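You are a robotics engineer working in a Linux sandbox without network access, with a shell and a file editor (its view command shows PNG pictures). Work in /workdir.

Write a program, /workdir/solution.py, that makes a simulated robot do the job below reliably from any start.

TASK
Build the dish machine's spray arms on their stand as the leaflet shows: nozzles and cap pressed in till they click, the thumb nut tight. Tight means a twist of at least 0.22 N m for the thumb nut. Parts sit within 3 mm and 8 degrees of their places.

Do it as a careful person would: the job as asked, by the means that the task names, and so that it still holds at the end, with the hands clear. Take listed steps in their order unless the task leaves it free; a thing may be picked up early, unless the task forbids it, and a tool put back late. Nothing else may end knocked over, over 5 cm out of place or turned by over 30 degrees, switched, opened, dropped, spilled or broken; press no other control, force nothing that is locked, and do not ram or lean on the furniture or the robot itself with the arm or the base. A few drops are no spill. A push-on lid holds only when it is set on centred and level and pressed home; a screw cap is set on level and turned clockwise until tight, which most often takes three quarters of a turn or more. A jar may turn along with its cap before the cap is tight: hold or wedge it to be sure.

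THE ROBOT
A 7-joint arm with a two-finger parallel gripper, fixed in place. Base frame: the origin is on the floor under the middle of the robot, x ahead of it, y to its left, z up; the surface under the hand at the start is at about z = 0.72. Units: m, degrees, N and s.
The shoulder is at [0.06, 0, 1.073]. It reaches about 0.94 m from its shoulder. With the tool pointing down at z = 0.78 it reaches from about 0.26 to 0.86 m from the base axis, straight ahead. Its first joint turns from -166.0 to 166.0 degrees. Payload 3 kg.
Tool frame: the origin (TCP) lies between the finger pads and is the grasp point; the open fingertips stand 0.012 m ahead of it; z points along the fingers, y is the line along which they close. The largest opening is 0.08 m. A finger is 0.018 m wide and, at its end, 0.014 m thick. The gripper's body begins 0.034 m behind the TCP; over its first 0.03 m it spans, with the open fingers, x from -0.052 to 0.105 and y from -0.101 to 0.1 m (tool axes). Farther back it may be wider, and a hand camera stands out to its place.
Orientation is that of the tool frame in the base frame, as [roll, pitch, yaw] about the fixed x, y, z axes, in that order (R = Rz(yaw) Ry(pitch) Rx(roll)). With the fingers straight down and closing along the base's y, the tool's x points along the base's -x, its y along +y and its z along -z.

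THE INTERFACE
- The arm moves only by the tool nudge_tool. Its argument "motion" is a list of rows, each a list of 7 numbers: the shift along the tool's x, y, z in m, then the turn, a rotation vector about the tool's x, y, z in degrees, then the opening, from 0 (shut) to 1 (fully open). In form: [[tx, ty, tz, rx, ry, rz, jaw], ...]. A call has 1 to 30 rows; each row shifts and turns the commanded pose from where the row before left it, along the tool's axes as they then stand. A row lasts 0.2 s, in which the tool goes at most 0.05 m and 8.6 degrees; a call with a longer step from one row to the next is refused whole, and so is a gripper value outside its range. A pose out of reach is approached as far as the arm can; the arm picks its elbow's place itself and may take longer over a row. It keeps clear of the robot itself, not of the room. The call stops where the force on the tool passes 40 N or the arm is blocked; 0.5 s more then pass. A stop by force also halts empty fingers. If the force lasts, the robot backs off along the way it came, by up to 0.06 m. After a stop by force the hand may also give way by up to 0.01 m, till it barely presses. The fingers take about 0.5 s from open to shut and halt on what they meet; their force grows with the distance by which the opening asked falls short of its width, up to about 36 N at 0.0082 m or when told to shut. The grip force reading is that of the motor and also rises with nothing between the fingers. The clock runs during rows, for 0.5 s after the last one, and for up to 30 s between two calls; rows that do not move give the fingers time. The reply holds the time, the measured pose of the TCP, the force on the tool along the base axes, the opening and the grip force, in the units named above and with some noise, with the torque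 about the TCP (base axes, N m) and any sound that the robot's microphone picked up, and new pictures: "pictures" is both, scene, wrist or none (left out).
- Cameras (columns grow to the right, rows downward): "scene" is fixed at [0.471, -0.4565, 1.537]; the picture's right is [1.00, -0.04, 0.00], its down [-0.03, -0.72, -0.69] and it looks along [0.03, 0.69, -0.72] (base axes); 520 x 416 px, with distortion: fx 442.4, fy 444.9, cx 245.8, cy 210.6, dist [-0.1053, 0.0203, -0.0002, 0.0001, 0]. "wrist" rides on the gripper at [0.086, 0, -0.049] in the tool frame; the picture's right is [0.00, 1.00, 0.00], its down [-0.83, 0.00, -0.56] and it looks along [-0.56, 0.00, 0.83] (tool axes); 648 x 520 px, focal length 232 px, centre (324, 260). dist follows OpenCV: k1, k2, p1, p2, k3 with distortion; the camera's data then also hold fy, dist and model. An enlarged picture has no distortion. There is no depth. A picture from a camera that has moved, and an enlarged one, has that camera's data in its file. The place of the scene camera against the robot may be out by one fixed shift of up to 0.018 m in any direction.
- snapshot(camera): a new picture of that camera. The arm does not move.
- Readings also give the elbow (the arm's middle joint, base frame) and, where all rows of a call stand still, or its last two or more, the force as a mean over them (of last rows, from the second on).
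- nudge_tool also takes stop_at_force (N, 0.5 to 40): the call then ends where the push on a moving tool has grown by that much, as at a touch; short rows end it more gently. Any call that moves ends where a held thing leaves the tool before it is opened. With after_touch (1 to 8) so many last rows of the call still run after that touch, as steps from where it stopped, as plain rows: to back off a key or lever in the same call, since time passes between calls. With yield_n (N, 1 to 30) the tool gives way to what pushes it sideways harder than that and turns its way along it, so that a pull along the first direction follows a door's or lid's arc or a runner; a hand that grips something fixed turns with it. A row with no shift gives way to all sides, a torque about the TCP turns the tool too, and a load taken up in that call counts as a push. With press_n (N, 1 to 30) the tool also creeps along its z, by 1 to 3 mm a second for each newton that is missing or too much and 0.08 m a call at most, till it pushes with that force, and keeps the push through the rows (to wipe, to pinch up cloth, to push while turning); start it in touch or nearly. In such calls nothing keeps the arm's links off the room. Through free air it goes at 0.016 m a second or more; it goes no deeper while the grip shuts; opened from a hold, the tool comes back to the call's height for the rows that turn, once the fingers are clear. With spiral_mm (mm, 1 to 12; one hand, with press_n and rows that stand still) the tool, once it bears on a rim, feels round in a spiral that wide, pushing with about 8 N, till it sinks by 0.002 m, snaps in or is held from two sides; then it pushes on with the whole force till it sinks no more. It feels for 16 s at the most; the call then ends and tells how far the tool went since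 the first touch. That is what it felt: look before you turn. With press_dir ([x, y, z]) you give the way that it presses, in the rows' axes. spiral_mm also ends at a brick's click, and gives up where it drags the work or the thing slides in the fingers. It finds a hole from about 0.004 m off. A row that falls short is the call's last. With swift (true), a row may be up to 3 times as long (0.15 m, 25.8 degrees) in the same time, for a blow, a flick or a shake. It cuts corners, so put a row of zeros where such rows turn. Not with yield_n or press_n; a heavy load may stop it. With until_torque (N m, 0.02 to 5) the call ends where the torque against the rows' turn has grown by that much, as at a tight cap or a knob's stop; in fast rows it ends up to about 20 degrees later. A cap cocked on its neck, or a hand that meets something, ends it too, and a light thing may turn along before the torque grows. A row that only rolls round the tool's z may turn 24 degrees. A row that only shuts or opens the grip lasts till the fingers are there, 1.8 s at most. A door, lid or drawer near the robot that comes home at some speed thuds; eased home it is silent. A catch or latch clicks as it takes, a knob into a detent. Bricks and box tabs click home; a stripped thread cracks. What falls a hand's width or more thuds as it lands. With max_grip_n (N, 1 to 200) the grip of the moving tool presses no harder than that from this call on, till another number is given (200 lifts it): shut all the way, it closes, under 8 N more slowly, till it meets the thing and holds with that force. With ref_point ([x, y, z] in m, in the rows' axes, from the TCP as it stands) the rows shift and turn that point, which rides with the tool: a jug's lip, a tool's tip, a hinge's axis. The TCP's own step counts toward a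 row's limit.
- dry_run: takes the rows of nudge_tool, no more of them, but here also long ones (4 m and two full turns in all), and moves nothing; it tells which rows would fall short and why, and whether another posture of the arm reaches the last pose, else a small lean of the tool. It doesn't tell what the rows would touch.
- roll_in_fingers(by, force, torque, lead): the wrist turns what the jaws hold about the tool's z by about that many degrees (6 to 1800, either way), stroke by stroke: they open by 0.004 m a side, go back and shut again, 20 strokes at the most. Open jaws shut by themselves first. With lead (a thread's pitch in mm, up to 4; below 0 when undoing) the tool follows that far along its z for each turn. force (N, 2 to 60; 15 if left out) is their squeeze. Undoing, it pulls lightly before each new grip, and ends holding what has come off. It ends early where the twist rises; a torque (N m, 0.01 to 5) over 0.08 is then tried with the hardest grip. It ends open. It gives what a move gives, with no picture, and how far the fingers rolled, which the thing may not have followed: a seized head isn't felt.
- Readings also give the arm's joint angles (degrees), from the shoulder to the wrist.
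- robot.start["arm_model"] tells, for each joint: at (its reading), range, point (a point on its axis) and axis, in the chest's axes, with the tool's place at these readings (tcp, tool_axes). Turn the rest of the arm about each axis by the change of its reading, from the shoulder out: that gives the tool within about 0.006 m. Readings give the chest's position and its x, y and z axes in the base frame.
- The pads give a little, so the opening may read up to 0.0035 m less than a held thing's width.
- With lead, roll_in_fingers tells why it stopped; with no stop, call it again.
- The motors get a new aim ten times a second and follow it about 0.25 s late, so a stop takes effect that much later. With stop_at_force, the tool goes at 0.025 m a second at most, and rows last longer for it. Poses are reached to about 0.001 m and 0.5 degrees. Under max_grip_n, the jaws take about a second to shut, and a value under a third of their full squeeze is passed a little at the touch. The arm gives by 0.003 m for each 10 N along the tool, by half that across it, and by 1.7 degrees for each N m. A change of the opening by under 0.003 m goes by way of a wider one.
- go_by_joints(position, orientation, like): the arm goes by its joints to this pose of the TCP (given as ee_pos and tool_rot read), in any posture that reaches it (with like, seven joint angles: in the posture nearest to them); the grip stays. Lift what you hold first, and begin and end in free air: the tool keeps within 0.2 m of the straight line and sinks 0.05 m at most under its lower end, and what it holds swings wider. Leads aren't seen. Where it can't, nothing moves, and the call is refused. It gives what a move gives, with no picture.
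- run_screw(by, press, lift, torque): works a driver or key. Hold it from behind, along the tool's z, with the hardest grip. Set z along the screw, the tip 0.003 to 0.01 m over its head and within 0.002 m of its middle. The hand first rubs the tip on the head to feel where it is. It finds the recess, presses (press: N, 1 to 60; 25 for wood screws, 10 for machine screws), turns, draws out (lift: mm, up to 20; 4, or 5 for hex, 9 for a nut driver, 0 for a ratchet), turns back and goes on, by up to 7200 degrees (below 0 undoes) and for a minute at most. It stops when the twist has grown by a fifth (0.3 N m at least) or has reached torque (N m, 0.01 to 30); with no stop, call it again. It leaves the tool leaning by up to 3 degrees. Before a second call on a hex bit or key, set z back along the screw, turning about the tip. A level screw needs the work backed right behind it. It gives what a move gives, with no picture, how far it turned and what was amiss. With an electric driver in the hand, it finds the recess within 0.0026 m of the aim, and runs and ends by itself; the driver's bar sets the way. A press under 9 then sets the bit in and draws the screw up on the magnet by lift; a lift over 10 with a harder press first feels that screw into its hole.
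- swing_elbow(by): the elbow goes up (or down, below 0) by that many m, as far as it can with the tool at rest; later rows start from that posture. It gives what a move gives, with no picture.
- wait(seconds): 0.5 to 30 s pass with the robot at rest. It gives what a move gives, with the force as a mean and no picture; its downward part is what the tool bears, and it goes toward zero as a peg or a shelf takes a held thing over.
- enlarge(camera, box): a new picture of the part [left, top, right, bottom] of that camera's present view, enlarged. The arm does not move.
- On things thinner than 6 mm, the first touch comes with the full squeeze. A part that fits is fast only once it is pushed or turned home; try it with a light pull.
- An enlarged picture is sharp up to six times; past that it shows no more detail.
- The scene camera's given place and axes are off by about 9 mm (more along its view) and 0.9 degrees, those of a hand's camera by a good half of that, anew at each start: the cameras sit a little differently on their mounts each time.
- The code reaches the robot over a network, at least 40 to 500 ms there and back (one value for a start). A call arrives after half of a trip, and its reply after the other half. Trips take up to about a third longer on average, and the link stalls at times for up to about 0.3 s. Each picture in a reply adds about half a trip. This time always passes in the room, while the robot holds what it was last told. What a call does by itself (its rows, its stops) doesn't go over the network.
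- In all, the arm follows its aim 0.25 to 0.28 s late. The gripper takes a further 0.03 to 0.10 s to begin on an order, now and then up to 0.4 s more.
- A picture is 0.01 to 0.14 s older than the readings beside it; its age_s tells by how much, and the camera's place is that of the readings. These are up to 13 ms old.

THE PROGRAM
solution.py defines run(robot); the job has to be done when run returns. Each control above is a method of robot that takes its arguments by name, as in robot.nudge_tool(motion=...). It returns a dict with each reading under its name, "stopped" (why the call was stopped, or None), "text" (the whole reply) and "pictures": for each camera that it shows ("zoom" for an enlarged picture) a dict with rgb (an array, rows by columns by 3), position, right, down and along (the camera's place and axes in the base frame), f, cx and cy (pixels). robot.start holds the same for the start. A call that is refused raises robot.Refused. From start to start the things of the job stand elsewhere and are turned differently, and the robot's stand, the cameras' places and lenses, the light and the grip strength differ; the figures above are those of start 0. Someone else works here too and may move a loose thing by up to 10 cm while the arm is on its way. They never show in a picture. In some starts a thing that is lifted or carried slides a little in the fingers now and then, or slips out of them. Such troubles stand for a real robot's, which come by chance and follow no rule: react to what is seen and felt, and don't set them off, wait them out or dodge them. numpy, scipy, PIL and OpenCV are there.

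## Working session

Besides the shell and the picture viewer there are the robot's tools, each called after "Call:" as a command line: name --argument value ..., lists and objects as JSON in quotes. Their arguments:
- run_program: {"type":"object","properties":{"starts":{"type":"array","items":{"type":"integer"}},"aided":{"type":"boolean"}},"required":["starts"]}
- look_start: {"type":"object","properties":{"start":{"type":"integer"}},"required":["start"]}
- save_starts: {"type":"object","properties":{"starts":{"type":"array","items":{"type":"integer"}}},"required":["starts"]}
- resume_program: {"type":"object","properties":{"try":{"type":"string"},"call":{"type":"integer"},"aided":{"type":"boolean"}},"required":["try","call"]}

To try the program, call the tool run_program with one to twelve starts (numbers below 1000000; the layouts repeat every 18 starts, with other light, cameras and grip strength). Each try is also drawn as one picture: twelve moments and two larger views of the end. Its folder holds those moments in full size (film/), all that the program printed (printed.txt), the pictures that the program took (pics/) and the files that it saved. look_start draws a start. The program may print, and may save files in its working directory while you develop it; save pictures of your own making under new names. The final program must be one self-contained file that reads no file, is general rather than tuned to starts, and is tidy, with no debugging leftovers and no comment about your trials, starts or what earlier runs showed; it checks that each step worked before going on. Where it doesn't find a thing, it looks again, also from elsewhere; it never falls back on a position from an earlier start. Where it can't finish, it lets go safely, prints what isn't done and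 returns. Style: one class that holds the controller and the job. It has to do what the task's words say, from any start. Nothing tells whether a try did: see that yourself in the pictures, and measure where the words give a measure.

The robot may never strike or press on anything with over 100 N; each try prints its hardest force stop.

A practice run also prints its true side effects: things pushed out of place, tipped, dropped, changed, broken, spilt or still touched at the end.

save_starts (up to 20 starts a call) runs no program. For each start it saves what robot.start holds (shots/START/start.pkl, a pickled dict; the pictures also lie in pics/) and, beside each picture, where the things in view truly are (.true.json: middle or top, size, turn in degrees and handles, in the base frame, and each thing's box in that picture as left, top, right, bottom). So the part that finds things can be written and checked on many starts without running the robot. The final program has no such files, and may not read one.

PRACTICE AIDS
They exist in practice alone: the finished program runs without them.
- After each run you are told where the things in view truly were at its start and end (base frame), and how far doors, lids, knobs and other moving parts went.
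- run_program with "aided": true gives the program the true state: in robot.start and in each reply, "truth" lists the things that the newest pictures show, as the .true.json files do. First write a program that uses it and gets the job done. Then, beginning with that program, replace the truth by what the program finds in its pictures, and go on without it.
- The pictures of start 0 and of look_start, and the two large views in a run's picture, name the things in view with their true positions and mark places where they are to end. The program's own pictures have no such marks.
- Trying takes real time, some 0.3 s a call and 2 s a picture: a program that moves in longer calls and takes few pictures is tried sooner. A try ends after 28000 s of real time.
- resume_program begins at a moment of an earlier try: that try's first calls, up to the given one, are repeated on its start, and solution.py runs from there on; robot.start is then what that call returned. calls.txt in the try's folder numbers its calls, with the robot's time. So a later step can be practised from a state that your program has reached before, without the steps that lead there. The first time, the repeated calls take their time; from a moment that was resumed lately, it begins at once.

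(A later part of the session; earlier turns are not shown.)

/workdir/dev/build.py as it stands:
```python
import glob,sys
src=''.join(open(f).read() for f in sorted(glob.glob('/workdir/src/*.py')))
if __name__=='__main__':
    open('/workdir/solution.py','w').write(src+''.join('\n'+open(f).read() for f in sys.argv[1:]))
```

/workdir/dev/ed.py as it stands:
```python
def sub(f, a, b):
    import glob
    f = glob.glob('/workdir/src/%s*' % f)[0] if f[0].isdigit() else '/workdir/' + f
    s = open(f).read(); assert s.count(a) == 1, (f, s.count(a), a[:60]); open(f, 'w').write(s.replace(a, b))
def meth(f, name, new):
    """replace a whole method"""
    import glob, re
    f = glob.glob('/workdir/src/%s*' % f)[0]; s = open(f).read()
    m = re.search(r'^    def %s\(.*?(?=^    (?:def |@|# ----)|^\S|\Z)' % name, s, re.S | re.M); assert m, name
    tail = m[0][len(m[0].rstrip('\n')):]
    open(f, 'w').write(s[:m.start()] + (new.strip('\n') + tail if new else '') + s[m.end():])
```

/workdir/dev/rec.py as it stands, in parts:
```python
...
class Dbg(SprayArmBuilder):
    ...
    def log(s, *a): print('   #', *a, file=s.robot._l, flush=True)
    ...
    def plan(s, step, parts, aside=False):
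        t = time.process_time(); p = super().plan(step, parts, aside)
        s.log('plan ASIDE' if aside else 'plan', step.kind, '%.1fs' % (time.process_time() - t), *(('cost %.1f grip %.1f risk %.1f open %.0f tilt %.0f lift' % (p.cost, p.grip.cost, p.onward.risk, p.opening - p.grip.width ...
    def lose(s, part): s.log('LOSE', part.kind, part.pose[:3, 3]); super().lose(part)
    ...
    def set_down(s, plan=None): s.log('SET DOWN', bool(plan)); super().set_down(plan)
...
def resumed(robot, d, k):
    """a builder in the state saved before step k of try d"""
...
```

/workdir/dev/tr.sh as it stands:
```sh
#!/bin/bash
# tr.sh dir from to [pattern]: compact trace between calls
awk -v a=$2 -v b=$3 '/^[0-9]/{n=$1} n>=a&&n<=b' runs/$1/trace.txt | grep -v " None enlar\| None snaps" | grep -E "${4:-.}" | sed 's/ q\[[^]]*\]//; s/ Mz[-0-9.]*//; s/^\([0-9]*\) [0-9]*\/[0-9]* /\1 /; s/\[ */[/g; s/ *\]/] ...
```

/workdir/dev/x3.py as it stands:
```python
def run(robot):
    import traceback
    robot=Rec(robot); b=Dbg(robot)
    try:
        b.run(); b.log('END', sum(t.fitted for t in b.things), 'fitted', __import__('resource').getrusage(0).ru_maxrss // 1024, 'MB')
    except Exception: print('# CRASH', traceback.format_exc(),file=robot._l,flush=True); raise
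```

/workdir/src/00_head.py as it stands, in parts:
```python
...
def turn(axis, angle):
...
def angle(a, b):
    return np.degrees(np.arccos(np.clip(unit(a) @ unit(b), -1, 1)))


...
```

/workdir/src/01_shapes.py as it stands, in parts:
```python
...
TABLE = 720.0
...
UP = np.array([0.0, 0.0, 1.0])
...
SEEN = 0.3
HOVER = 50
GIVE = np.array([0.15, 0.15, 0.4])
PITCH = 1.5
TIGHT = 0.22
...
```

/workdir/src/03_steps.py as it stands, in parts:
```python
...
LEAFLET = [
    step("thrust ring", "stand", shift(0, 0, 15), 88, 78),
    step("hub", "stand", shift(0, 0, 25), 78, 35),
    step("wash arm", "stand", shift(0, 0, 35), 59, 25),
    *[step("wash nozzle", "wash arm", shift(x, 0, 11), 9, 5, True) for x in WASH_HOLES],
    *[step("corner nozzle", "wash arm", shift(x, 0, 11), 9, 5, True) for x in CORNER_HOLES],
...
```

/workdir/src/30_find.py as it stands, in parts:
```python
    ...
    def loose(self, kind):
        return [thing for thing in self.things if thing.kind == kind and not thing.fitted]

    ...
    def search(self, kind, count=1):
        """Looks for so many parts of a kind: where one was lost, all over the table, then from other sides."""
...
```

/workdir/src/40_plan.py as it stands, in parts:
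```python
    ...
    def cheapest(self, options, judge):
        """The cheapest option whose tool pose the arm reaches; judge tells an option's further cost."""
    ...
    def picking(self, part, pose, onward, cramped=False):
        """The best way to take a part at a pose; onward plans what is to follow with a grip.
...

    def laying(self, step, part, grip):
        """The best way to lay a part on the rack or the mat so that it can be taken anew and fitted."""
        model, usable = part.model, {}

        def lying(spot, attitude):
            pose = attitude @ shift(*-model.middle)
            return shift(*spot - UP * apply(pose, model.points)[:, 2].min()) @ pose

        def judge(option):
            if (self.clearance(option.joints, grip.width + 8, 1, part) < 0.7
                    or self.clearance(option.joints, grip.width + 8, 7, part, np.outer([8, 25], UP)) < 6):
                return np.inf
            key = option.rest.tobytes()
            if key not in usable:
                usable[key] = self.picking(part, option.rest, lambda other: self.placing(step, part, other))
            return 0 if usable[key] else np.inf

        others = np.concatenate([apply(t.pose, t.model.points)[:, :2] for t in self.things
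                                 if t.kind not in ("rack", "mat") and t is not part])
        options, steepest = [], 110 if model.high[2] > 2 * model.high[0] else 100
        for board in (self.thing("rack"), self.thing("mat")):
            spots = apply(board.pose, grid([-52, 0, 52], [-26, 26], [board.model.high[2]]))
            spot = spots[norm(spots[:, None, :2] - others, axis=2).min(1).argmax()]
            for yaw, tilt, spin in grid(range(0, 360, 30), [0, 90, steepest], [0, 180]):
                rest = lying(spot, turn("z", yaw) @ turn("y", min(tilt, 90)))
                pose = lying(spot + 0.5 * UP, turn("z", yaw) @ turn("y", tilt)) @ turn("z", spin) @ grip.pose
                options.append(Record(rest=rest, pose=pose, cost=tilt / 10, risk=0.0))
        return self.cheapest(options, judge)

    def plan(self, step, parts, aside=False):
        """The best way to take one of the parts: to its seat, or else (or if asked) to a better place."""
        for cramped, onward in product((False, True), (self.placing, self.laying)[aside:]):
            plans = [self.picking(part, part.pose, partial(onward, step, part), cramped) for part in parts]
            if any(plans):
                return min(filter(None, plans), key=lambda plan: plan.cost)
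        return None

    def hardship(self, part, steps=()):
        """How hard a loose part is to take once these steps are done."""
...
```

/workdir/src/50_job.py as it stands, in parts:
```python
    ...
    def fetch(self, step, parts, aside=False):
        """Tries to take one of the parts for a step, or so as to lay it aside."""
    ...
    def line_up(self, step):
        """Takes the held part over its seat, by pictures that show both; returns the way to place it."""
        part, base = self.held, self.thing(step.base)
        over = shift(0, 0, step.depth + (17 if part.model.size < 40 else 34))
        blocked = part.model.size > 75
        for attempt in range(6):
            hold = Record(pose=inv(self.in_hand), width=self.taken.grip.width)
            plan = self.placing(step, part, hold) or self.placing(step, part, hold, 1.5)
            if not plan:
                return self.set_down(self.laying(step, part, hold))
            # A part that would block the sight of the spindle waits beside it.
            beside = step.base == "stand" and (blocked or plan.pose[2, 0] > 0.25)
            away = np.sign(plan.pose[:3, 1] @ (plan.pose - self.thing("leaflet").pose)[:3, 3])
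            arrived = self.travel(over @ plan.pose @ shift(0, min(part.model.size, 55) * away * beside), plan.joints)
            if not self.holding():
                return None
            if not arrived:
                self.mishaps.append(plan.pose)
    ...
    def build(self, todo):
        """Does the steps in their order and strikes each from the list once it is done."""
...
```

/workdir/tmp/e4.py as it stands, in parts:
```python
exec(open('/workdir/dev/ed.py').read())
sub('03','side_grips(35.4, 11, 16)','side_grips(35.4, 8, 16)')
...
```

```bash
cd /workdir && cat > tmp/e5.py <<'EOF'
exec(open('/workdir/dev/ed.py').read())
sub('40','[0, 90, steepest], [0, 180])','[0, 90, steepest, 180], [0, 180])')
sub('40','turn("y", min(tilt, 90))','turn("y", tilt // 90 * 90)')
sub('40','''            return 0 if usable[key] else np.inf
''','''            option.risk = 0 if usable[key] else 40
            return option.risk
''')
sub('40','cost=tilt / 10, risk=0.0))','cost=tilt / 10))')
sub('40','so that it can be taken anew and fitted."""','so that, if at all possible, the next grip can fit it."""')
EOF
python3 tmp/e5.py; (timeout 570 python3 dev/t21.py 023_start61:1:40 023_start60:14:30 023_start55:9:40 & timeout 570 python3 dev/t17.py 022_start48 022_start63 022_start54 022_start68 023_start72; wait)
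```

```text
023_start61 hub 2 of 40 48s (-36,184 t101) (-127,190 t101)
022_start48 112s [rinse nozzle 0>11] | wasm c12 r0 x-15 t30/30 l0 | wase c33 r0 x0 t25/45 l-1 | wase c26 r1 x1 t50/40 l4 | [rinse nozzle 2>11] | rinm c2 r0 x0 t4/0 l2
022_start63 24s [wash nozzle 24>65] | ASIDE | wasm c13 r0 x-15 t30/30 l0 | wase c23 r0 x-1 t25/25 l-1 | wase c24 r1 x1 t50/40 l4 | rinm c1 r0 x0 t4/0 l2
023_start60 thumb nut 3 of 30 97s (-126,9 t180) (-59,-29 t180) (-72,17 t0)
022_start54 25s [cap 0>8] | wasm c13 r0 x-15 t30/30 l0 | wase c24 r0 x-1 t25/25 l-1 | wase c24 r1 x1 t50/40 l4 | rinm c1 r0 x0 t4/0 l2 | rine c25 r0 x-1 t0/0 l-1 | rine c25 r0 x2 t50/40 l2
022_start68 61s wasm c13 r0 x-15 t30/30 l0 | wase c23 r0 x-1 t25/25 l-1 | wase c25 r1 x1 t40/50 l5 | core c29 r1 x1 t50/40 l4 | core c33 r0 x0 t25/45 l-1 | core c27 r1 x1 t40/50 l5 | rinm c1 r0 x0 t6/0 l2
023_start72 40s [cap 0>7] | wasm c13 r0 x-15 t30/30 l0 | wase c23 r0 x-1 t25/25 l-1 | wase c24 r1 x1 t45/45 l4 | rinm c1 r0 x0 t3/0 l2 | rine c25 r0 x-1 t0/0 l-1 | rine c26 r0 x2 t50/40 l2
023_start55 corner nozzle 1 of 40 412s (96,106 t180)
```

```bash
cd /workdir && cat > tmp/e6.py <<'EOF'
exec(open('/workdir/dev/ed.py').read())
meth('40','plan','''    def plan(self, step, parts, aside=False):
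        """The best way to take one of the parts: to its seat, or else (or if asked) to a better place."""
        plans = []
        for cramped, onward in product((False, True), (self.placing, partial(self.laying, usable={}))[aside:]):
            plans += filter(None, (self.picking(p, p.pose, partial(onward, step, p), cramped) for p in parts))
            if any(plan.onward.risk < DETOUR for plan in plans):
                break
        return min(plans, key=lambda plan: plan.cost, default=None)
''')
sub('40','0 if usable[key] else 40','0 if usable[key] else DETOUR')
sub('01','HOVER = 50\n','HOVER = 50\nDETOUR = 50\n')
sub('40','''    def laying(self, step, part, grip):
        """The best way to lay a part on the rack or the mat so that, if at all possible, the next grip can fit it."""
        model, usable = part.model, {}
''','''    def laying(self, step, part, grip, usable):
        """The best way to lay a part on the rack or the mat; usable notes the poses from which it can be fitted."""
        model = part.model
''')
sub('50','self.laying(step, part, hold))','self.laying(step, part, hold, {}))')
EOF
python3 tmp/e6.py; cat > dev/x6.py <<'EOF'
def run(robot):
    d, k, n = CASE
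    b = resumed(robot, d, k); b.aim = b.tool
    b.lose(b.loose(LEAFLET[k].kind)[0]); b.last_seen = np.r_[b.tool[:2, 3], TABLE]
    try: b.build(LEAFLET[k:k + n]); print('done')
    except RuntimeError as e: print(e)
EOF
echo "CASE=('023_start56',14,1)" > tmp/case.py; python3 dev/build.py dev/rec.py tmp/case.py dev/x6.py; sed -n 317,320p runs/023_start56/calls.txt | cut -c1-100; sed -n 72,75p runs/023_start61/calls.txt | cut -c1-100
```

```text
317 561.6 s nudge_tool
318 564.6 s go_by_joints
319 569.5 s go_by_joints
320 570.9 s nudge_tool
72 143.4 s nudge_tool
73 145.8 s go_by_joints
74 147.9 s go_by_joints
75 149.3 s nudge_tool
```

Call:
resume_program --try "023_start56" --call 318

```text
start 56: the program ran to its end; ended at 848 s after 156 calls; force stops 0; side effects: none; picture: runs/024_start56/film.png
truly, at the start (base frame, m): spindle stand middle [0.405, 0.375, 0.785], turned -43.0 degrees; thrust ring middle [0.415, 0.605, 0.725], turned 102.0 degrees; square hub middle [0.202, 0.489, 0.763], turned -116.0 degrees; long wash arm middle [0.316, 0.27, 0.73], turned -46.0 degrees; square spacer middle [0.113, 0.515, 0.74], turned 89.0 degrees; short rinse arm middle [0.206, 0.748, 0.736], turned -44.0 degrees; bronze collar middle [0.136, 0.445, 0.733], turned -110.0 degrees; thumb nut middle [-0.007, 0.548, 0.732], turned -143.0 degrees; spindle cap middle [0.016, 0.649, 0.729], turned 151.0 degrees; wash nozzle middle [0.756, 0.019, 0.732], turned -95.0 degrees; wash nozzle middle [0.502, 0.182, 0.732], turned -24.0 degrees; wash nozzle middle [0.372, 0.103, 0.732], turned -57.0 degrees; wash nozzle middle [0.498, 0.011, 0.732], turned -111.0 degrees; wash nozzle middle [0.772, 0.174, 0.732], turned 92.0 degrees; wash nozzle middle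 [0.539, 0.223, 0.732], turned 128.0 degrees; corner nozzle middle [0.55, 0.494, 0.732], turned -160.0 degrees
truly, at the end (base frame, m): spindle stand middle [0.405, 0.375, 0.785], turned -43.0 degrees; thrust ring middle [0.405, 0.375, 0.74], turned 135.0 degrees; square hub middle [0.405, 0.375, 0.779], turned -134.0 degrees; long wash arm middle [0.404, 0.375, 0.765], turned -43.0 degrees; square spacer middle [0.404, 0.375, 0.787], turned 46.0 degrees; short rinse arm middle [0.405, 0.375, 0.806], turned -136.0 degrees; bronze collar middle [0.405, 0.374, 0.819], turned -177.0 degrees; thumb nut middle [0.405, 0.375, 0.832], turned 24.0 degrees; spindle cap middle [0.016, 0.649, 0.729], turned 151.0 degrees; wash nozzle middle [0.309, 0.463, 0.778], turned -142.0 degrees; wash nozzle middle [0.366, 0.41, 0.778], turned 141.0 degrees; wash nozzle middle [0.443, 0.339, 0.778], turned 176.0 degrees; wash nozzle middle [0.338, 0.437, 0.778], turned -103.0 degrees; wash nozzle middle [0.471, 0.313, 0.778], turned 171.0 degrees; wash nozzle middle [0.5, 0.286, 0.778], turned 137.0 degrees; corner nozzle middle [0.281, 0.49, 0.778], turned -92.0 degrees
done
```

```bash
cd /workdir && bash dev/tr.sh 024_start56 318 480 '#|lower' | grep -v "refit search" | cut -c1-150; echo "CASE=('023_start61',1,2)" > tmp/case.py; python3 dev/build.py dev/rec.py tmp/case.py dev/x6.py
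```

```text
 # add thumb nut 0.66 [135. 593.3 736.] tilt 180
 # plan thumb nut 0.9s cost 34.0 grip 32.5 risk 0.0 open 14 tilt 50 lift -1 [129. 599.7 743.4]
 # refit examine thumb nut 0.79 at [135. 593.6 736.] d [0.1 -0.1 0.] [0. 0. -0.] tilt 180
 # plan thumb nut 1.2s cost 33.0 grip 32.5 risk 0.0 open 14 tilt 50 lift -1 [129.2 600.2 743.4]
325 592.8 lower<fetch p[129.1 600.1 743.7] r[-179.9 -49.8 -48.3] F[0.7 0.6 -1.2] w49.5
 # SET DOWN True
 # TRAVEL FAILED [199.4 644. 779.6]
 # LOSE thumb nut [199.8 643.9 770.8]
 # add thumb nut 0.66 [235. 669.3 736.] tilt 180
 # plan thumb nut 0.8s cost 33.9 grip 32.5 risk 0.0 open 14 tilt 50 lift -1 [227. 673.1 743.4]
 # refit examine thumb nut 0.79 at [234.9 669.9 736.] d [0.1 -0.1 0.] [-0. 0. -0.4] tilt 180
 # plan thumb nut 1.2s cost 33.2 grip 32.5 risk 0.0 open 14 tilt 50 lift -1 [227.1 674. 743.4]
344 629.8 lower<fetch p[227. 673.7 742.7] r[-180. -49.8 -27.7] F[-0.5 0.1 0.9] w49.5
 # SET DOWN True
350 644.2 lower<set_down p[674.4 141.2 763.2] r[179.9 40.2 -30.2] F[-0.2 -0.1 0.7] w34.8
 # plan thumb nut 0.1s cost 23.4 grip 19.0 risk 0.0 open 14 tilt 50 lift 0 [664. 146.5 757.7]
 # refit examine thumb nut 0.59 at [669.7 147.1 753.2] d [0.5 -0.3 -0.] [-0. 0. -0.3] tilt 90
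 # plan thumb nut 0.1s cost 21.4 grip 19.0 risk 0.0 open 14 tilt 50 lift 0 [665.1 149.9 757.7]
358 659.0 lower<fetch p[665.5 149.5 757.3] r[-179.8 -50.1 -31.8] F[-0.5 0.5 0.6] w49.0
 # TRAVEL FAILED [409.6 375.8 897.6]
 # LOSE thumb nut [662.5 167.8 812.5]
 # add thumb nut 0.58 [634.5 158.9 744.] tilt 180
 # plan thumb nut 0.9s cost 33.7 grip 32.5 risk 0.0 open 14 tilt 50 lift -1 [639.9 165.8 751.4]
 # refit examine thumb nut 0.84 at [634.8 159. 744.] d [-0. -0. 0.] [0. -0. -0.2] tilt 180
 # plan thumb nut 0.9s cost 32.9 grip 32.5 risk 0.0 open 14 tilt 50 lift -1 [640.3 165.9 751.4]
376 689.1 lower<fetch p[640.3 166.3 751.6] r[180. -49.8 -128.4] F[0.7 0.2 -0.1] w49.7
 # SET DOWN True
381 703.9 lower<set_down p[198.3 643.5 755.1] r[-179.6 40.3 30.2] F[0. 0.4 0.8] w34.9
 # plan thumb nut 0.1s cost 22.9 grip 19.0 risk 0.0 open 14 tilt 50 lift 0 [188.1 637.4 749.7]
 # refit examine thumb nut 0.58 at [189.4 641.3 745.5] d [0.2 0.1 -0.] [0. -0. 0.7] tilt 90
 # plan thumb nut 0.1s cost 20.9 grip 19.0 risk 0.0 open 14 tilt 50 lift 0 [184.6 639. 749.9]
389 717.9 lower<fetch p[184.4 639. 749.4] r[174.1 -50. 33.8] F[-0.3 0.6 -0.5] w49.1
 # held thumb nut 0.59 d [0.8 -0. -0.4] [-0. 0.8 0.]
 # refit measure_base stand 0.63 at [405. 374.6 787.2] d [-0.5 0.1 0.] [0. -0. 0.] tilt 0
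 # aim [408.6 375.7 846.4] lift 0.0
398 734.2 lower<insert p[408.3 375.5 847.5] r[-179.9 40.5 17.4] F[0.1 -0.4 0.1] w35.6
 # insert thumb nut OK False [-0.3 -0.2 1.1] [0.1 -0.4 0.1]
 # refit seated thumb nut 0.71 at [405. 374.7 841.4] d [-0. 0.1 0.8] [-0.8 0.4 -0.2] tilt 1
 # snug 0.457
 # refit seated thumb nut 0.80 at [405.1 374.6 832.2] d [0.1 -0. 0.5] [0.5 0.7 4.7] tilt 1
 # refit tighten rinse arm 0.67 at [404.8 374.8 806.7] d [-0.8 0.2 -0.] [0. 0. -2.9] tilt 0
```

Call:
resume_program --try "023_start61" --call 73

```text
start 61: the program ran to its end; ended at 274 s after 70 calls; force stops 0; side effects: none; picture: runs/025_start61/film.png
truly, at the start (base frame, m): spindle stand middle [0.402, 0.345, 0.785], turned -45.0 degrees; thrust ring middle [-0.028, 0.479, 0.725], turned 52.0 degrees; square hub middle [0.473, 0.502, 0.755], turned -21.0 degrees; long wash arm middle [0.279, 0.233, 0.73], turned -46.0 degrees; square spacer middle [0.121, 0.434, 0.74], turned 1.0 degrees; short rinse arm middle [0.07, 0.637, 0.735], turned 38.0 degrees; bronze collar middle [0.269, 0.527, 0.733], turned 63.0 degrees; thumb nut middle [0.308, 0.577, 0.736], turned 145.0 degrees; spindle cap middle [0.095, 0.326, 0.729], turned 67.0 degrees; wash nozzle middle [0.172, 0.246, 0.732], turned 20.0 degrees; wash nozzle middle [0.423, 0.164, 0.732], turned -110.0 degrees; wash nozzle middle [0.784, 0.105, 0.732], turned -171.0 degrees; wash nozzle middle [0.73, 0.172, 0.732], turned -146.0 degrees; wash nozzle middle [0.676, 0.017, 0.732], turned -116.0 degrees; wash nozzle middle [0.52, 0.175, 0.732], turned 121.0 degrees; corner nozzle middle [0.503, 0.438, 0.732], turned 21.0 degrees
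truly, at the end (base frame, m): spindle stand middle [0.402, 0.345, 0.785], turned -45.0 degrees; square hub middle [0.402, 0.345, 0.779], turned 45.0 degrees; long wash arm middle [0.403, 0.345, 0.765], turned -45.0 degrees; square spacer middle [0.121, 0.434, 0.74], turned 1.0 degrees; short rinse arm middle [0.07, 0.637, 0.735], turned 38.0 degrees; bronze collar middle [0.269, 0.527, 0.733], turned 63.0 degrees; thumb nut middle [0.308, 0.577, 0.736], turned 145.0 degrees; spindle cap middle [0.095, 0.326, 0.729], turned 67.0 degrees; wash nozzle middle [0.172, 0.246, 0.732], turned 20.0 degrees; wash nozzle middle [0.423, 0.164, 0.732], turned -110.0 degrees; wash nozzle middle [0.784, 0.105, 0.732], turned -171.0 degrees; wash nozzle middle [0.73, 0.172, 0.732], turned -146.0 degrees; wash nozzle middle [0.676, 0.017, 0.732], turned -116.0 degrees; wash nozzle middle [0.52, 0.175, 0.732], turned 121.0 degrees; corner nozzle middle [0.555, 0.485, 0.73], turned -63.0 degrees; corner nozzle middle [0.477, 0.151, 0.732], turned 144.0 degrees
done
```

```bash
cd /workdir && bash dev/tr.sh 024_start56 325 331 | cut -c1-190; bash dev/tr.sh 024_start56 358 362 | cut -c1-190;  bash dev/tr.sh 025_start61 73 150 '# plan|# held|insert [a-z ]* [OF]|LOSE|SET' | cut -c1-130; grep -h "left the tool" runs/023_start56/trace.txt runs/022_start68/trace.txt runs/021_start43/trace.txt | cut -c1-150
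```

```text
325 592.8 lower<fetch p[129.1 600.1 743.7] r[-179.9 -49.8 -48.3] F[0.7 0.6 -1.2] w49.5
326 594.0 fetch p[129. 600.1 743.7] r[-179.8 -49.8 -48.3] F[0.1 0.3 0.6] w34.7
327 595.4 fetch p[129.4 600.4 768.5] r[-179.9 -49.7 -48.2] F[-0.1 0.5 -1.] w34.7
 # SET DOWN True
328 597.2 travel<set_down p[129.3 600.3 848.6] r[-179.9 -49.8 -48.2] F[0.1 -0.7 -1.2] w34.7
329 602.6 go_by travel<set_down p[199.5 643.7 779.7] r[-179.7 39.9 30.] F[0. -0.7 -0.7] w0.0 STOPPED:the held thing left the tool; the commanded pose is now the measured o
 # TRAVEL FAILED [199.4 644. 779.6]
 # LOSE thumb nut [199.8 643.9 770.8]
330 608.3 go_by travel<look p[173.2 628.7 990.2] r[180. 0. -150.] F[0.3 -0.4 -0.3] w0.0
331 609.7 travel<look p[173.3 628.7 990.3] r[180. 0. -150.] F[0.1 0.2 -0.4] w0.0
358 659.0 lower<fetch p[665.5 149.5 757.3] r[-179.8 -50.1 -31.8] F[-0.5 0.5 0.6] w49.0
359 660.2 fetch p[665.4 149.6 757.4] r[-179.5 -49.9 -32.1] F[0.6 0.6 0.6] w35.2
360 661.6 fetch p[665. 149.9 782.4] r[-179.5 -49.9 -32.1] F[-0.5 0.1 -0.5] w35.2
361 664.0 go_by travel<line_up p[653.6 173.8 821.] r[-179.7 -29.4 -34.2] F[-0.2 -1.7 1.2] w0.0 LIKE[40 29 1 104 15 85 -162] STOPPED:the held thing left the tool; the commanded pose is now th
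 # TRAVEL FAILED [409.6 375.8 897.6]
 # LOSE thumb nut [662.5 167.8 812.5]
362 668.0 go_by travel<look p[636.1 183.2 990.7] r[-179.9 0.1 150.1] F[0. 0.1 0.] w0.0
 # LOSE hub [460.6 422.3 822.5]
 # plan hub 0.4s cost 30.5 grip 24.0 risk 4.0 open 14 tilt 36 lift 19.7 [508.3 364.4 747.9]
 # plan hub 0.2s cost 27.1 grip 21.5 risk 4.2 open 14 tilt 35 lift 20.8 [508.1 365.3 746.]
 # held hub 0.63 d [-1.3 0.1 0.9] [0.2 0.4 -0.2]
 # insert hub OK False [-0.3 -0.7 21.1] [1. 2.5 -0.2]
 # plan wash arm 1.4s cost 14.5 grip 11.2 risk 0.0 open 14 tilt 30 lift 0 [266. 247.5 737.9]
 # plan wash arm 1.5s cost 12.5 grip 11.2 risk 0.0 open 14 tilt 30 lift 0 [265.7 246.8 737.9]
 # held wash arm 0.60 d [-0.3 -0.1 -0.2] [0.1 -0.1 -0.]
 # insert wash arm OK False [1. -0.2 0.4] [-1.4 0.1 -2.5]
318 960/122 564.6 go_by travel<line_up p[342.1 440.7 864. ] r[-179.1 -5.4 -4.2] F[-0.5 0. -0.3] Mz0.00 w0.1 q[ 66 15 -8 135 -5 27 -113] LIKE[ 47 9 0 1
456 1239/156 834.2 go_by travel<set_down p[147.9 594.8 848.5] r[-180. 25. -78.5] F[ 0.4 0.2 -0.1] Mz-0.02 w0.1 q[ 58 27 23 131 6 0 -31] LIKE[63 47 8 9
232 808/150 424.8 go_by travel<line_up p[646.4 261.4 846.3] r[-179.9 17.8 -99.7] F[ 0.4 -0.1 0.2] Mz-0.01 w0.0 q[ 29 32 -6 112 36 32 -87] LIKE[ 15 50 
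333 992/172 604.9 nudge fetch p[386. 703. 776.6] r[179.9 0. -42.9] F[ 1.4 -0.2 -0.5] Mz-0.02 w0.0 q[ 64 66 1 58 -1 56 -72] STOPPED:stopped in row 3: t
499 1310/190 871.5 nudge let_go<put p[556.9 461.4 837. ] r[-179.7 -0.5 24. ] F[-0.5 -0.3 0.4] Mz0.00 w23.1 q[ 39 39 5 97 -4 43 -159] STOPPED:stopped i
517 1344/194 899.0 nudge let_go<put p[472.4 392.3 840. ] r[179.8 -0.1 23.6] F[-0.4 0.2 1.8] Mz0.00 w23.0 q[ 42 24 2 123 -2 32 -159] STOPPED:stopped in
527 1355/196 916.4 go_by travel<line_up p[591.2 491.1 879.2] r[179.9 0.3 -20.9] F[0. 0.1 0.2] Mz-0.02 w0.0 q[ 44 43 -1 83 1 54 -117] STOPPED:the held 
528 1357/197 918.0 go_by travel<approach p[591.4 491. 879.3] r[179.9 0.3 -21. ] F[-0.1 -0.1 0.6] Mz-0.03 w0.0 q[ 44 44 -1 83 1 54 -117] LIKE[ 28 24 5 
205 796/115 373.1 go_by travel<line_up p[307.5 432.3 842.5] r[179.5 10.4 2. ] F[-0.5 0.5 -0.7] Mz0.01 w0.1 q[ 54 17 5 133 12 36 -134] HEARD:thud STOPP
340 1139/130 591.1 go_by travel<look p[307.9 575.8 770.3] r[-179.8 0.1 -64.9] F[ 0.1 -0.5 0.8] Mz0.02 w0.0 q[ 65 40 2 108 -3 31 -47] LIKE[ 68 14 0 112
```

```bash
cd /workdir && cat > dev/x7.py <<'EOF'
def overturn(b, st, tilts):
    """lays the step's part down at these tilts in turn"""
    part = b.loose(st.kind)[0]; cheapest = b.cheapest; laying = b.laying
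    class Yes(dict):
        def __contains__(s, k): return True
        def __getitem__(s, k): return True
    for tilt in tilts:
        b.cheapest = lambda options, judge: cheapest([o for o in options if hasattr(o, 'grip') or not hasattr(o, 'rest') or abs(o.cost - tilt / 10) < .01], judge)
        b.laying = lambda step, part, grip, usable: laying(step, part, grip, Yes())
        b.fetch(st, [part], True); b.set_down(b.taken.onward); b.log('OVERTURNED', angle(part.pose[:3, 2], UP))
    del b.cheapest, b.laying
def run(robot):
    d, k, n = CASE
    b = resumed(robot, d, k); b.aim = b.tool
    overturn(b, LEAFLET[14], (90, 180)); overturn(b, LEAFLET[19], (90, 180)); overturn(b, LEAFLET[11], (90,))
    try: b.build(LEAFLET[k:k + n]); print('done')
    except RuntimeError as e: print(e)
EOF
echo "CASE=('023_start55',11,9)" > tmp/case.py; python3 dev/build.py dev/rec.py tmp/case.py dev/x7.py; grep "STEP 11" runs/023_start55/trace.txt
```

```text
   # STEP 11 spacer call 235
```

Call:
resume_program --try "023_start55" --call 235

```text
start 55: the program ran to its end; ended at 1238 s after 347 calls; force stops 0; side effects: none; picture: runs/026_start55/film.png
truly, at the start (base frame, m): spindle stand middle [0.452, 0.358, 0.785], turned -46.0 degrees; thrust ring middle [0.147, 0.389, 0.73], turned 171.0 degrees; square hub middle [0.202, 0.482, 0.763], turned 160.0 degrees; long wash arm middle [0.372, 0.222, 0.73], turned -41.0 degrees; square spacer middle [0.332, 0.612, 0.74], turned 152.0 degrees; short rinse arm middle [0.091, 0.538, 0.736], turned -131.0 degrees; bronze collar middle [0.203, 0.709, 0.73], turned 22.0 degrees; thumb nut middle [0.221, 0.566, 0.736], turned -76.0 degrees; spindle cap middle [0.044, 0.585, 0.729], turned 31.0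 degrees; wash nozzle middle [0.432, 0.074, 0.732], turned -158.0 degrees; wash nozzle middle [0.637, 0.241, 0.732], turned 7.0 degrees; wash nozzle middle [0.766, 0.211, 0.732], turned 9.0 degrees; wash nozzle middle [0.505, 0.045, 0.732], turned 159.0 degrees; wash nozzle middle [0.509, -0.023, 0.732], turned -133.0 degrees; wash nozzle middle [0.743, 0.172, 0.732], turned -92.0 degrees; corner nozzle middle [0.587, 0.38, 0.732], turned 127.0 degrees
truly, at the end (base frame, m): spindle stand middle [0.452, 0.358, 0.785], turned -46.0 degrees; thrust ring middle [0.452, 0.358, 0.74], turned 51.0 degrees; square hub middle [0.452, 0.358, 0.779], turned 134.0 degrees; long wash arm middle [0.451, 0.358, 0.765], turned -46.0 degrees; square spacer middle [0.452, 0.358, 0.787], turned 133.0 degrees; short rinse arm middle [0.452, 0.358, 0.806], turned -137.0 degrees; bronze collar middle [0.452, 0.358, 0.819], turned 47.0 degrees; thumb nut middle [0.452, 0.358, 0.832], turned 156.0 degrees; spindle cap middle [0.452, 0.358, 0.85], turned -43.0 degrees; wash nozzle middle [0.514, 0.293, 0.778], turned -105.0 degrees; wash nozzle middle [0.361, 0.452, 0.778], turned 55.0 degrees; wash nozzle middle [0.487, 0.321, 0.778], turned 135.0 degrees; wash nozzle middle [0.388, 0.424, 0.778], turned -51.0 degrees; wash nozzle middle [0.542, 0.264, 0.778], turned -36.0 degrees; corner nozzle middle [0.569, 0.236, 0.778], turned 132.0 degrees; corner nozzle middle [0.334, 0.48, 0.778], turned 106.0 degrees
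done
```

```bash
cd /workdir && bash dev/tr.sh 026_start55 73 950 'OVERT|examine|# held|insert [a-z ]* [OF]|LOSE|SET|NONE|NOT|PRESS|snug |left the' | grep -v "rinse\|collar"| cut -c1-130
```

```text
 # refit examine thumb nut 0.78 at [222.1 566.2 736.] d [0.6 -0.2 -0.] [-0. 0. 0.4] tilt 0
 # refit examine thumb nut 0.74 at [222.2 567. 736.] d [0.6 0.5 -0.] [0. -0. 0.3] tilt 0
 # SET DOWN True
 # OVERTURNED 90.0
 # plan ASIDE thumb nut 15.5s NONE
 # LOSE thumb nut [598.4 65.7 753.2]
 # SET DOWN True
 # OVERTURNED 90.0
 # refit examine cap 0.78 at [44.2 584.8 728.5] d [0.1 0.4 -0.] [0. 0. -1.2] tilt 0
 # SET DOWN True
262 587.1 go_by travel<set_down p[442.4 405.1 882.4] r[-179.8 -16.3 -0.7] F[1.2 0. -1.] w0.0 LIKE[26 8 -2 131 -73 64 -46] STOPPED:
 # LOSE cap [449.8 405.1 864.4]
 # OVERTURNED 46.200905515464264
 # plan ASIDE cap 8.7s NONE
 # LOSE cap [449.8 405.1 864.4]
 # SET DOWN True
 # OVERTURNED 46.200905515464264
 # refit examine spacer 0.82 at [333.8 612.6 740.] d [0. 0. 0.] [-0. -0. -0.2] tilt 0
 # SET DOWN True
 # OVERTURNED 0.0036237034220402906
 # refit examine spacer 0.77 at [335. 611.9 740.] d [0.6 -0.5 0.] [0. 0. -0.6] tilt 0
 # held spacer 0.77 d [-0.1 -0.1 11.5] [0.2 -0.5 -0.]
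 # held spacer 0.78 d [-0.1 0.1 0.1] [0.1 -0. -0.]
 # insert spacer OK False [0.6 -0.3 8.8] [-0.3 0.6 -0.8]
 # refit examine thumb nut 0.44 at [589.1 74.9 753.3] d [-0.6 0.7 -0.] [0. 0. -0.4] tilt 90
 # LOSE thumb nut [585.1 81.8 753.3]
 # refit examine thumb nut 0.73 at [591.6 70.8 753.3] d [0. -0.1 0.] [0. 0. -0.2] tilt 90
 # held thumb nut 0.75 d [0.4 0.2 0.2] [0.2 -0.4 -0.1]
 # insert thumb nut OK False [0.2 0. 0.5] [0. 0.4 -0.1]
481 1048.0 roll<snug p[451.8 357.9 839.5] r[180. 0.1 38.8] F[0.2 0.2 0.] w34.5
482 1049.2 roll<snug p[451.8 357.9 839.4] r[-180. 0.1 34.9] F[0.6 -0.1 1.1] w34.6
483 1050.4 roll<snug p[451.8 357.9 839.4] r[180. 0.2 30.7] F[0.4 0.6 0.4] w34.6
484 1052.5 roll<snug p[451.7 357.9 839.4] r[-180. 0.2 26.8] F[1.1 0.4 -2.4] w34.6
485 1053.8 roll<snug p[451.7 357.9 839.4] r[180. 0.2 23.1] F[-0.2 -0.4 -3.1] w34.7
486 1055.1 roll<snug p[451.7 357.9 839.4] r[-180. 0.2 19.] F[-0.3 -0.5 0.7] w34.7
 # snug 0.450
509 1097.3 let_go<put p[491.3 394.2 835.3] r[180. 0.7 -123.] F[-0.6 -0.5 0.9] w23.4 STOPPED:stopped in row 3: the held thing left 
 # refit examine cap 0.73 at [298.5 598.5 737.5] d [-0.1 0.3 0.] [0. 0. -0.1] tilt 90
 # held cap 0.65 d [0.6 -0.3 -0.6] [0. -0.5 -0.]
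 # insert cap OK True [0.9 -0.1 -0.8] [-1. -1.4 13.9]
```

```bash
cd /workdir && bash dev/tr.sh 026_start55 240 263 | cut -c1-170; python3 - <<'EOF'
import glob,re,collections
C=collections.defaultdict(lambda:[0,0,0.0])
for f in sorted(glob.glob('/workdir/runs/0*/trace.txt')):
    g=None;t0=None
    for l in open(f):
        m=re.search(r'# plan (?:ASIDE )?([a-z ]+) [\d.]+s cost [\d.]+ grip ([\d.]+)',l)
        if m: g=(m[1].split()[-1],'side' if float(m[2])>15 else 'top')
        if not l[0].isdigit() or not g or ' None ' in l: continue
        if ' fetch ' in l: t0=float(l.split()[2])
        if t0 and ('let_go' in l or 'left the tool' in l): C[g][0]+=1; C[g][1]+='let_go' not in l; C[g][2]+=float(l.split()[2])-t0; t0=None
for k,v in sorted(C.items()): print(k,v[0],v[1],round(v[2]))
EOF
```

```text
240 493.5 go_by travel<approach p[224.6 569.5 796.5] r[180. 30. 44.5] F[0.6 -0.1 0.2] w49.3
241 495.2 travel<approach p[224.8 569.6 796.7] r[180. 30. 44.2] F[-0.3 0. 0.2] w49.3
 # refit examine thumb nut 0.74 at [222.2 567. 736.] d [0.6 0.5 -0.] [0. -0. 0.3] tilt 0
 # plan ASIDE thumb nut 0.9s cost 7.7 grip 7.5 risk 0.0 open 14 tilt 30 lift -1 [225.1 569.8 746.9]
243 498.8 fetch<overturn p[225.2 570.2 774.3] r[180. 30. 44.8] F[-0.2 -0.3 0.8] w49.3
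244 501.3 lower<fetch p[224.8 569.7 746.8] r[180. 30. 44.8] F[1.1 -0.1 -0.4] w49.3
245 503.3 fetch<overturn p[224.8 569.7 746.8] r[180. 30. 44.8] F[0.7 -0.4 0.5] w35.5
246 505.0 fetch<overturn p[224.7 570.6 772.9] r[180. 29.9 44.7] F[-0.3 -0.1 -0.6] w35.5
 # SET DOWN True
247 507.4 travel<set_down p[224. 572. 971.5] r[179.9 30. 44.8] F[0. -1.3 -1.1] w35.5
248 512.2 go_by travel<set_down p[589.2 82.2 832.9] r[179.5 -60. -59.6] F[0.1 -0.2 0.1] w35.5
249 514.3 travel<set_down p[588.3 81.8 783.4] r[179.5 -59.9 -59.5] F[-0.2 0. -1.1] w35.5
250 518.0 lower<set_down p[589.2 82.2 758.8] r[179.8 -60.1 -59.8] F[-0.1 0.8 3.9] w35.5
251 519.9 let_go<set_down p[589.1 82.2 758.8] r[179.8 -60.1 -59.8] F[0.1 0. -0.2] w43.2
252 521.7 let_go<set_down p[589.7 82.8 797.9] r[179.8 -60. -59.8] F[0.3 -0.1 0.] w43.2
 # OVERTURNED 90.0
 # plan ASIDE thumb nut 15.5s NONE
 # LOSE thumb nut [598.4 65.7 753.2]
 # SET DOWN True
 # OVERTURNED 90.0
 # plan ASIDE cap 16.1s cost 13.5 grip 11.5 risk 0.0 open 14 tilt 30 lift -1 [46.7 592.5 737.6]
253 553.5 travel<approach p[590.2 81.4 946.7] r[179.7 -59.9 -59.7] F[1. 0.3 -0.5] w43.2
254 557.6 go_by travel<approach p[46.2 592.6 787.6] r[-180. 30. 74.] F[0.1 0. 1.] w43.2
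255 559.3 travel<approach p[46.5 592.5 787.7] r[179.9 30. 73.9] F[-0.4 0. -0.5] w43.2
 # refit examine cap 0.78 at [44.2 584.8 728.5] d [0.1 0.4 -0.] [0. 0. -1.2] tilt 0
 # plan ASIDE cap 14.3s cost 11.7 grip 11.5 risk 0.0 open 14 tilt 30 lift -1 [45.7 592.6 737.6]
257 576.3 fetch<overturn p[45.9 592.7 766.8] r[179.9 30. 78.9] F[0.7 0.4 0.9] w33.2
258 578.8 lower<fetch p[45.8 592.6 737.6] r[179.9 29.9 78.9] F[0.1 0.3 0.3] w33.2
259 580.2 fetch<overturn p[45.8 592.5 737.8] r[179.9 29.9 78.9] F[0.3 -0.4 -0.1] w17.7
260 581.9 fetch<overturn p[45.3 592.5 761.5] r[179.9 29.9 78.9] F[0.5 0.3 -0.6] w17.7
 # SET DOWN True
261 583.7 travel<set_down p[45. 591.7 786.1] r[179.9 30. 79.] F[0.5 0.1 -0.1] w17.7
262 587.1 go_by travel<set_down p[442.4 405.1 882.4] r[-179.8 -16.3 -0.7] F[1.2 0. -1.] w0.0 LIKE[26 8 -2 131 -73 64 -46] STOPPED:the held thing left the tool; the comman
 # TRAVEL FAILED [589.8 80.5 778.9]
 # LOSE cap [449.8 405.1 864.4]
 # OVERTURNED 46.200905515464264
 # plan ASIDE cap 8.7s NONE
 # LOSE cap [449.8 405.1 864.4]
 # SET DOWN True
 # OVERTURNED 46.200905515464264
 # plan ASIDE spacer 0.5s cost 9.0 grip 7.5 risk 0.0 open 14 tilt 30 lift -1 [336.4 610.8 753.9]
263 599.1 go_by travel<approach p[336. 611.3 804.1] r[179.9 29.9 -28.8] F[0.3 -0.6 -0.3] w0.0
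('arm', 'top') 77 3 1171
('cap', 'side') 1 0 18
('cap', 'top') 27 0 308
('collar', 'top') 42 1 727
('hub', 'side') 3 1 43
('hub', 'top') 37 1 575
('nozzle', 'side') 52 1 784
('nozzle', 'top') 364 4 4253
('nut', 'side') 14 3 134
('nut', 'top') 31 2 354
('ring', 'top') 38 1 531
('spacer', 'top') 35 1 452
```

```bash
cd /workdir && python3 dev/build.py dev/rec.py dev/x3.py
```

```text
(no output)
```

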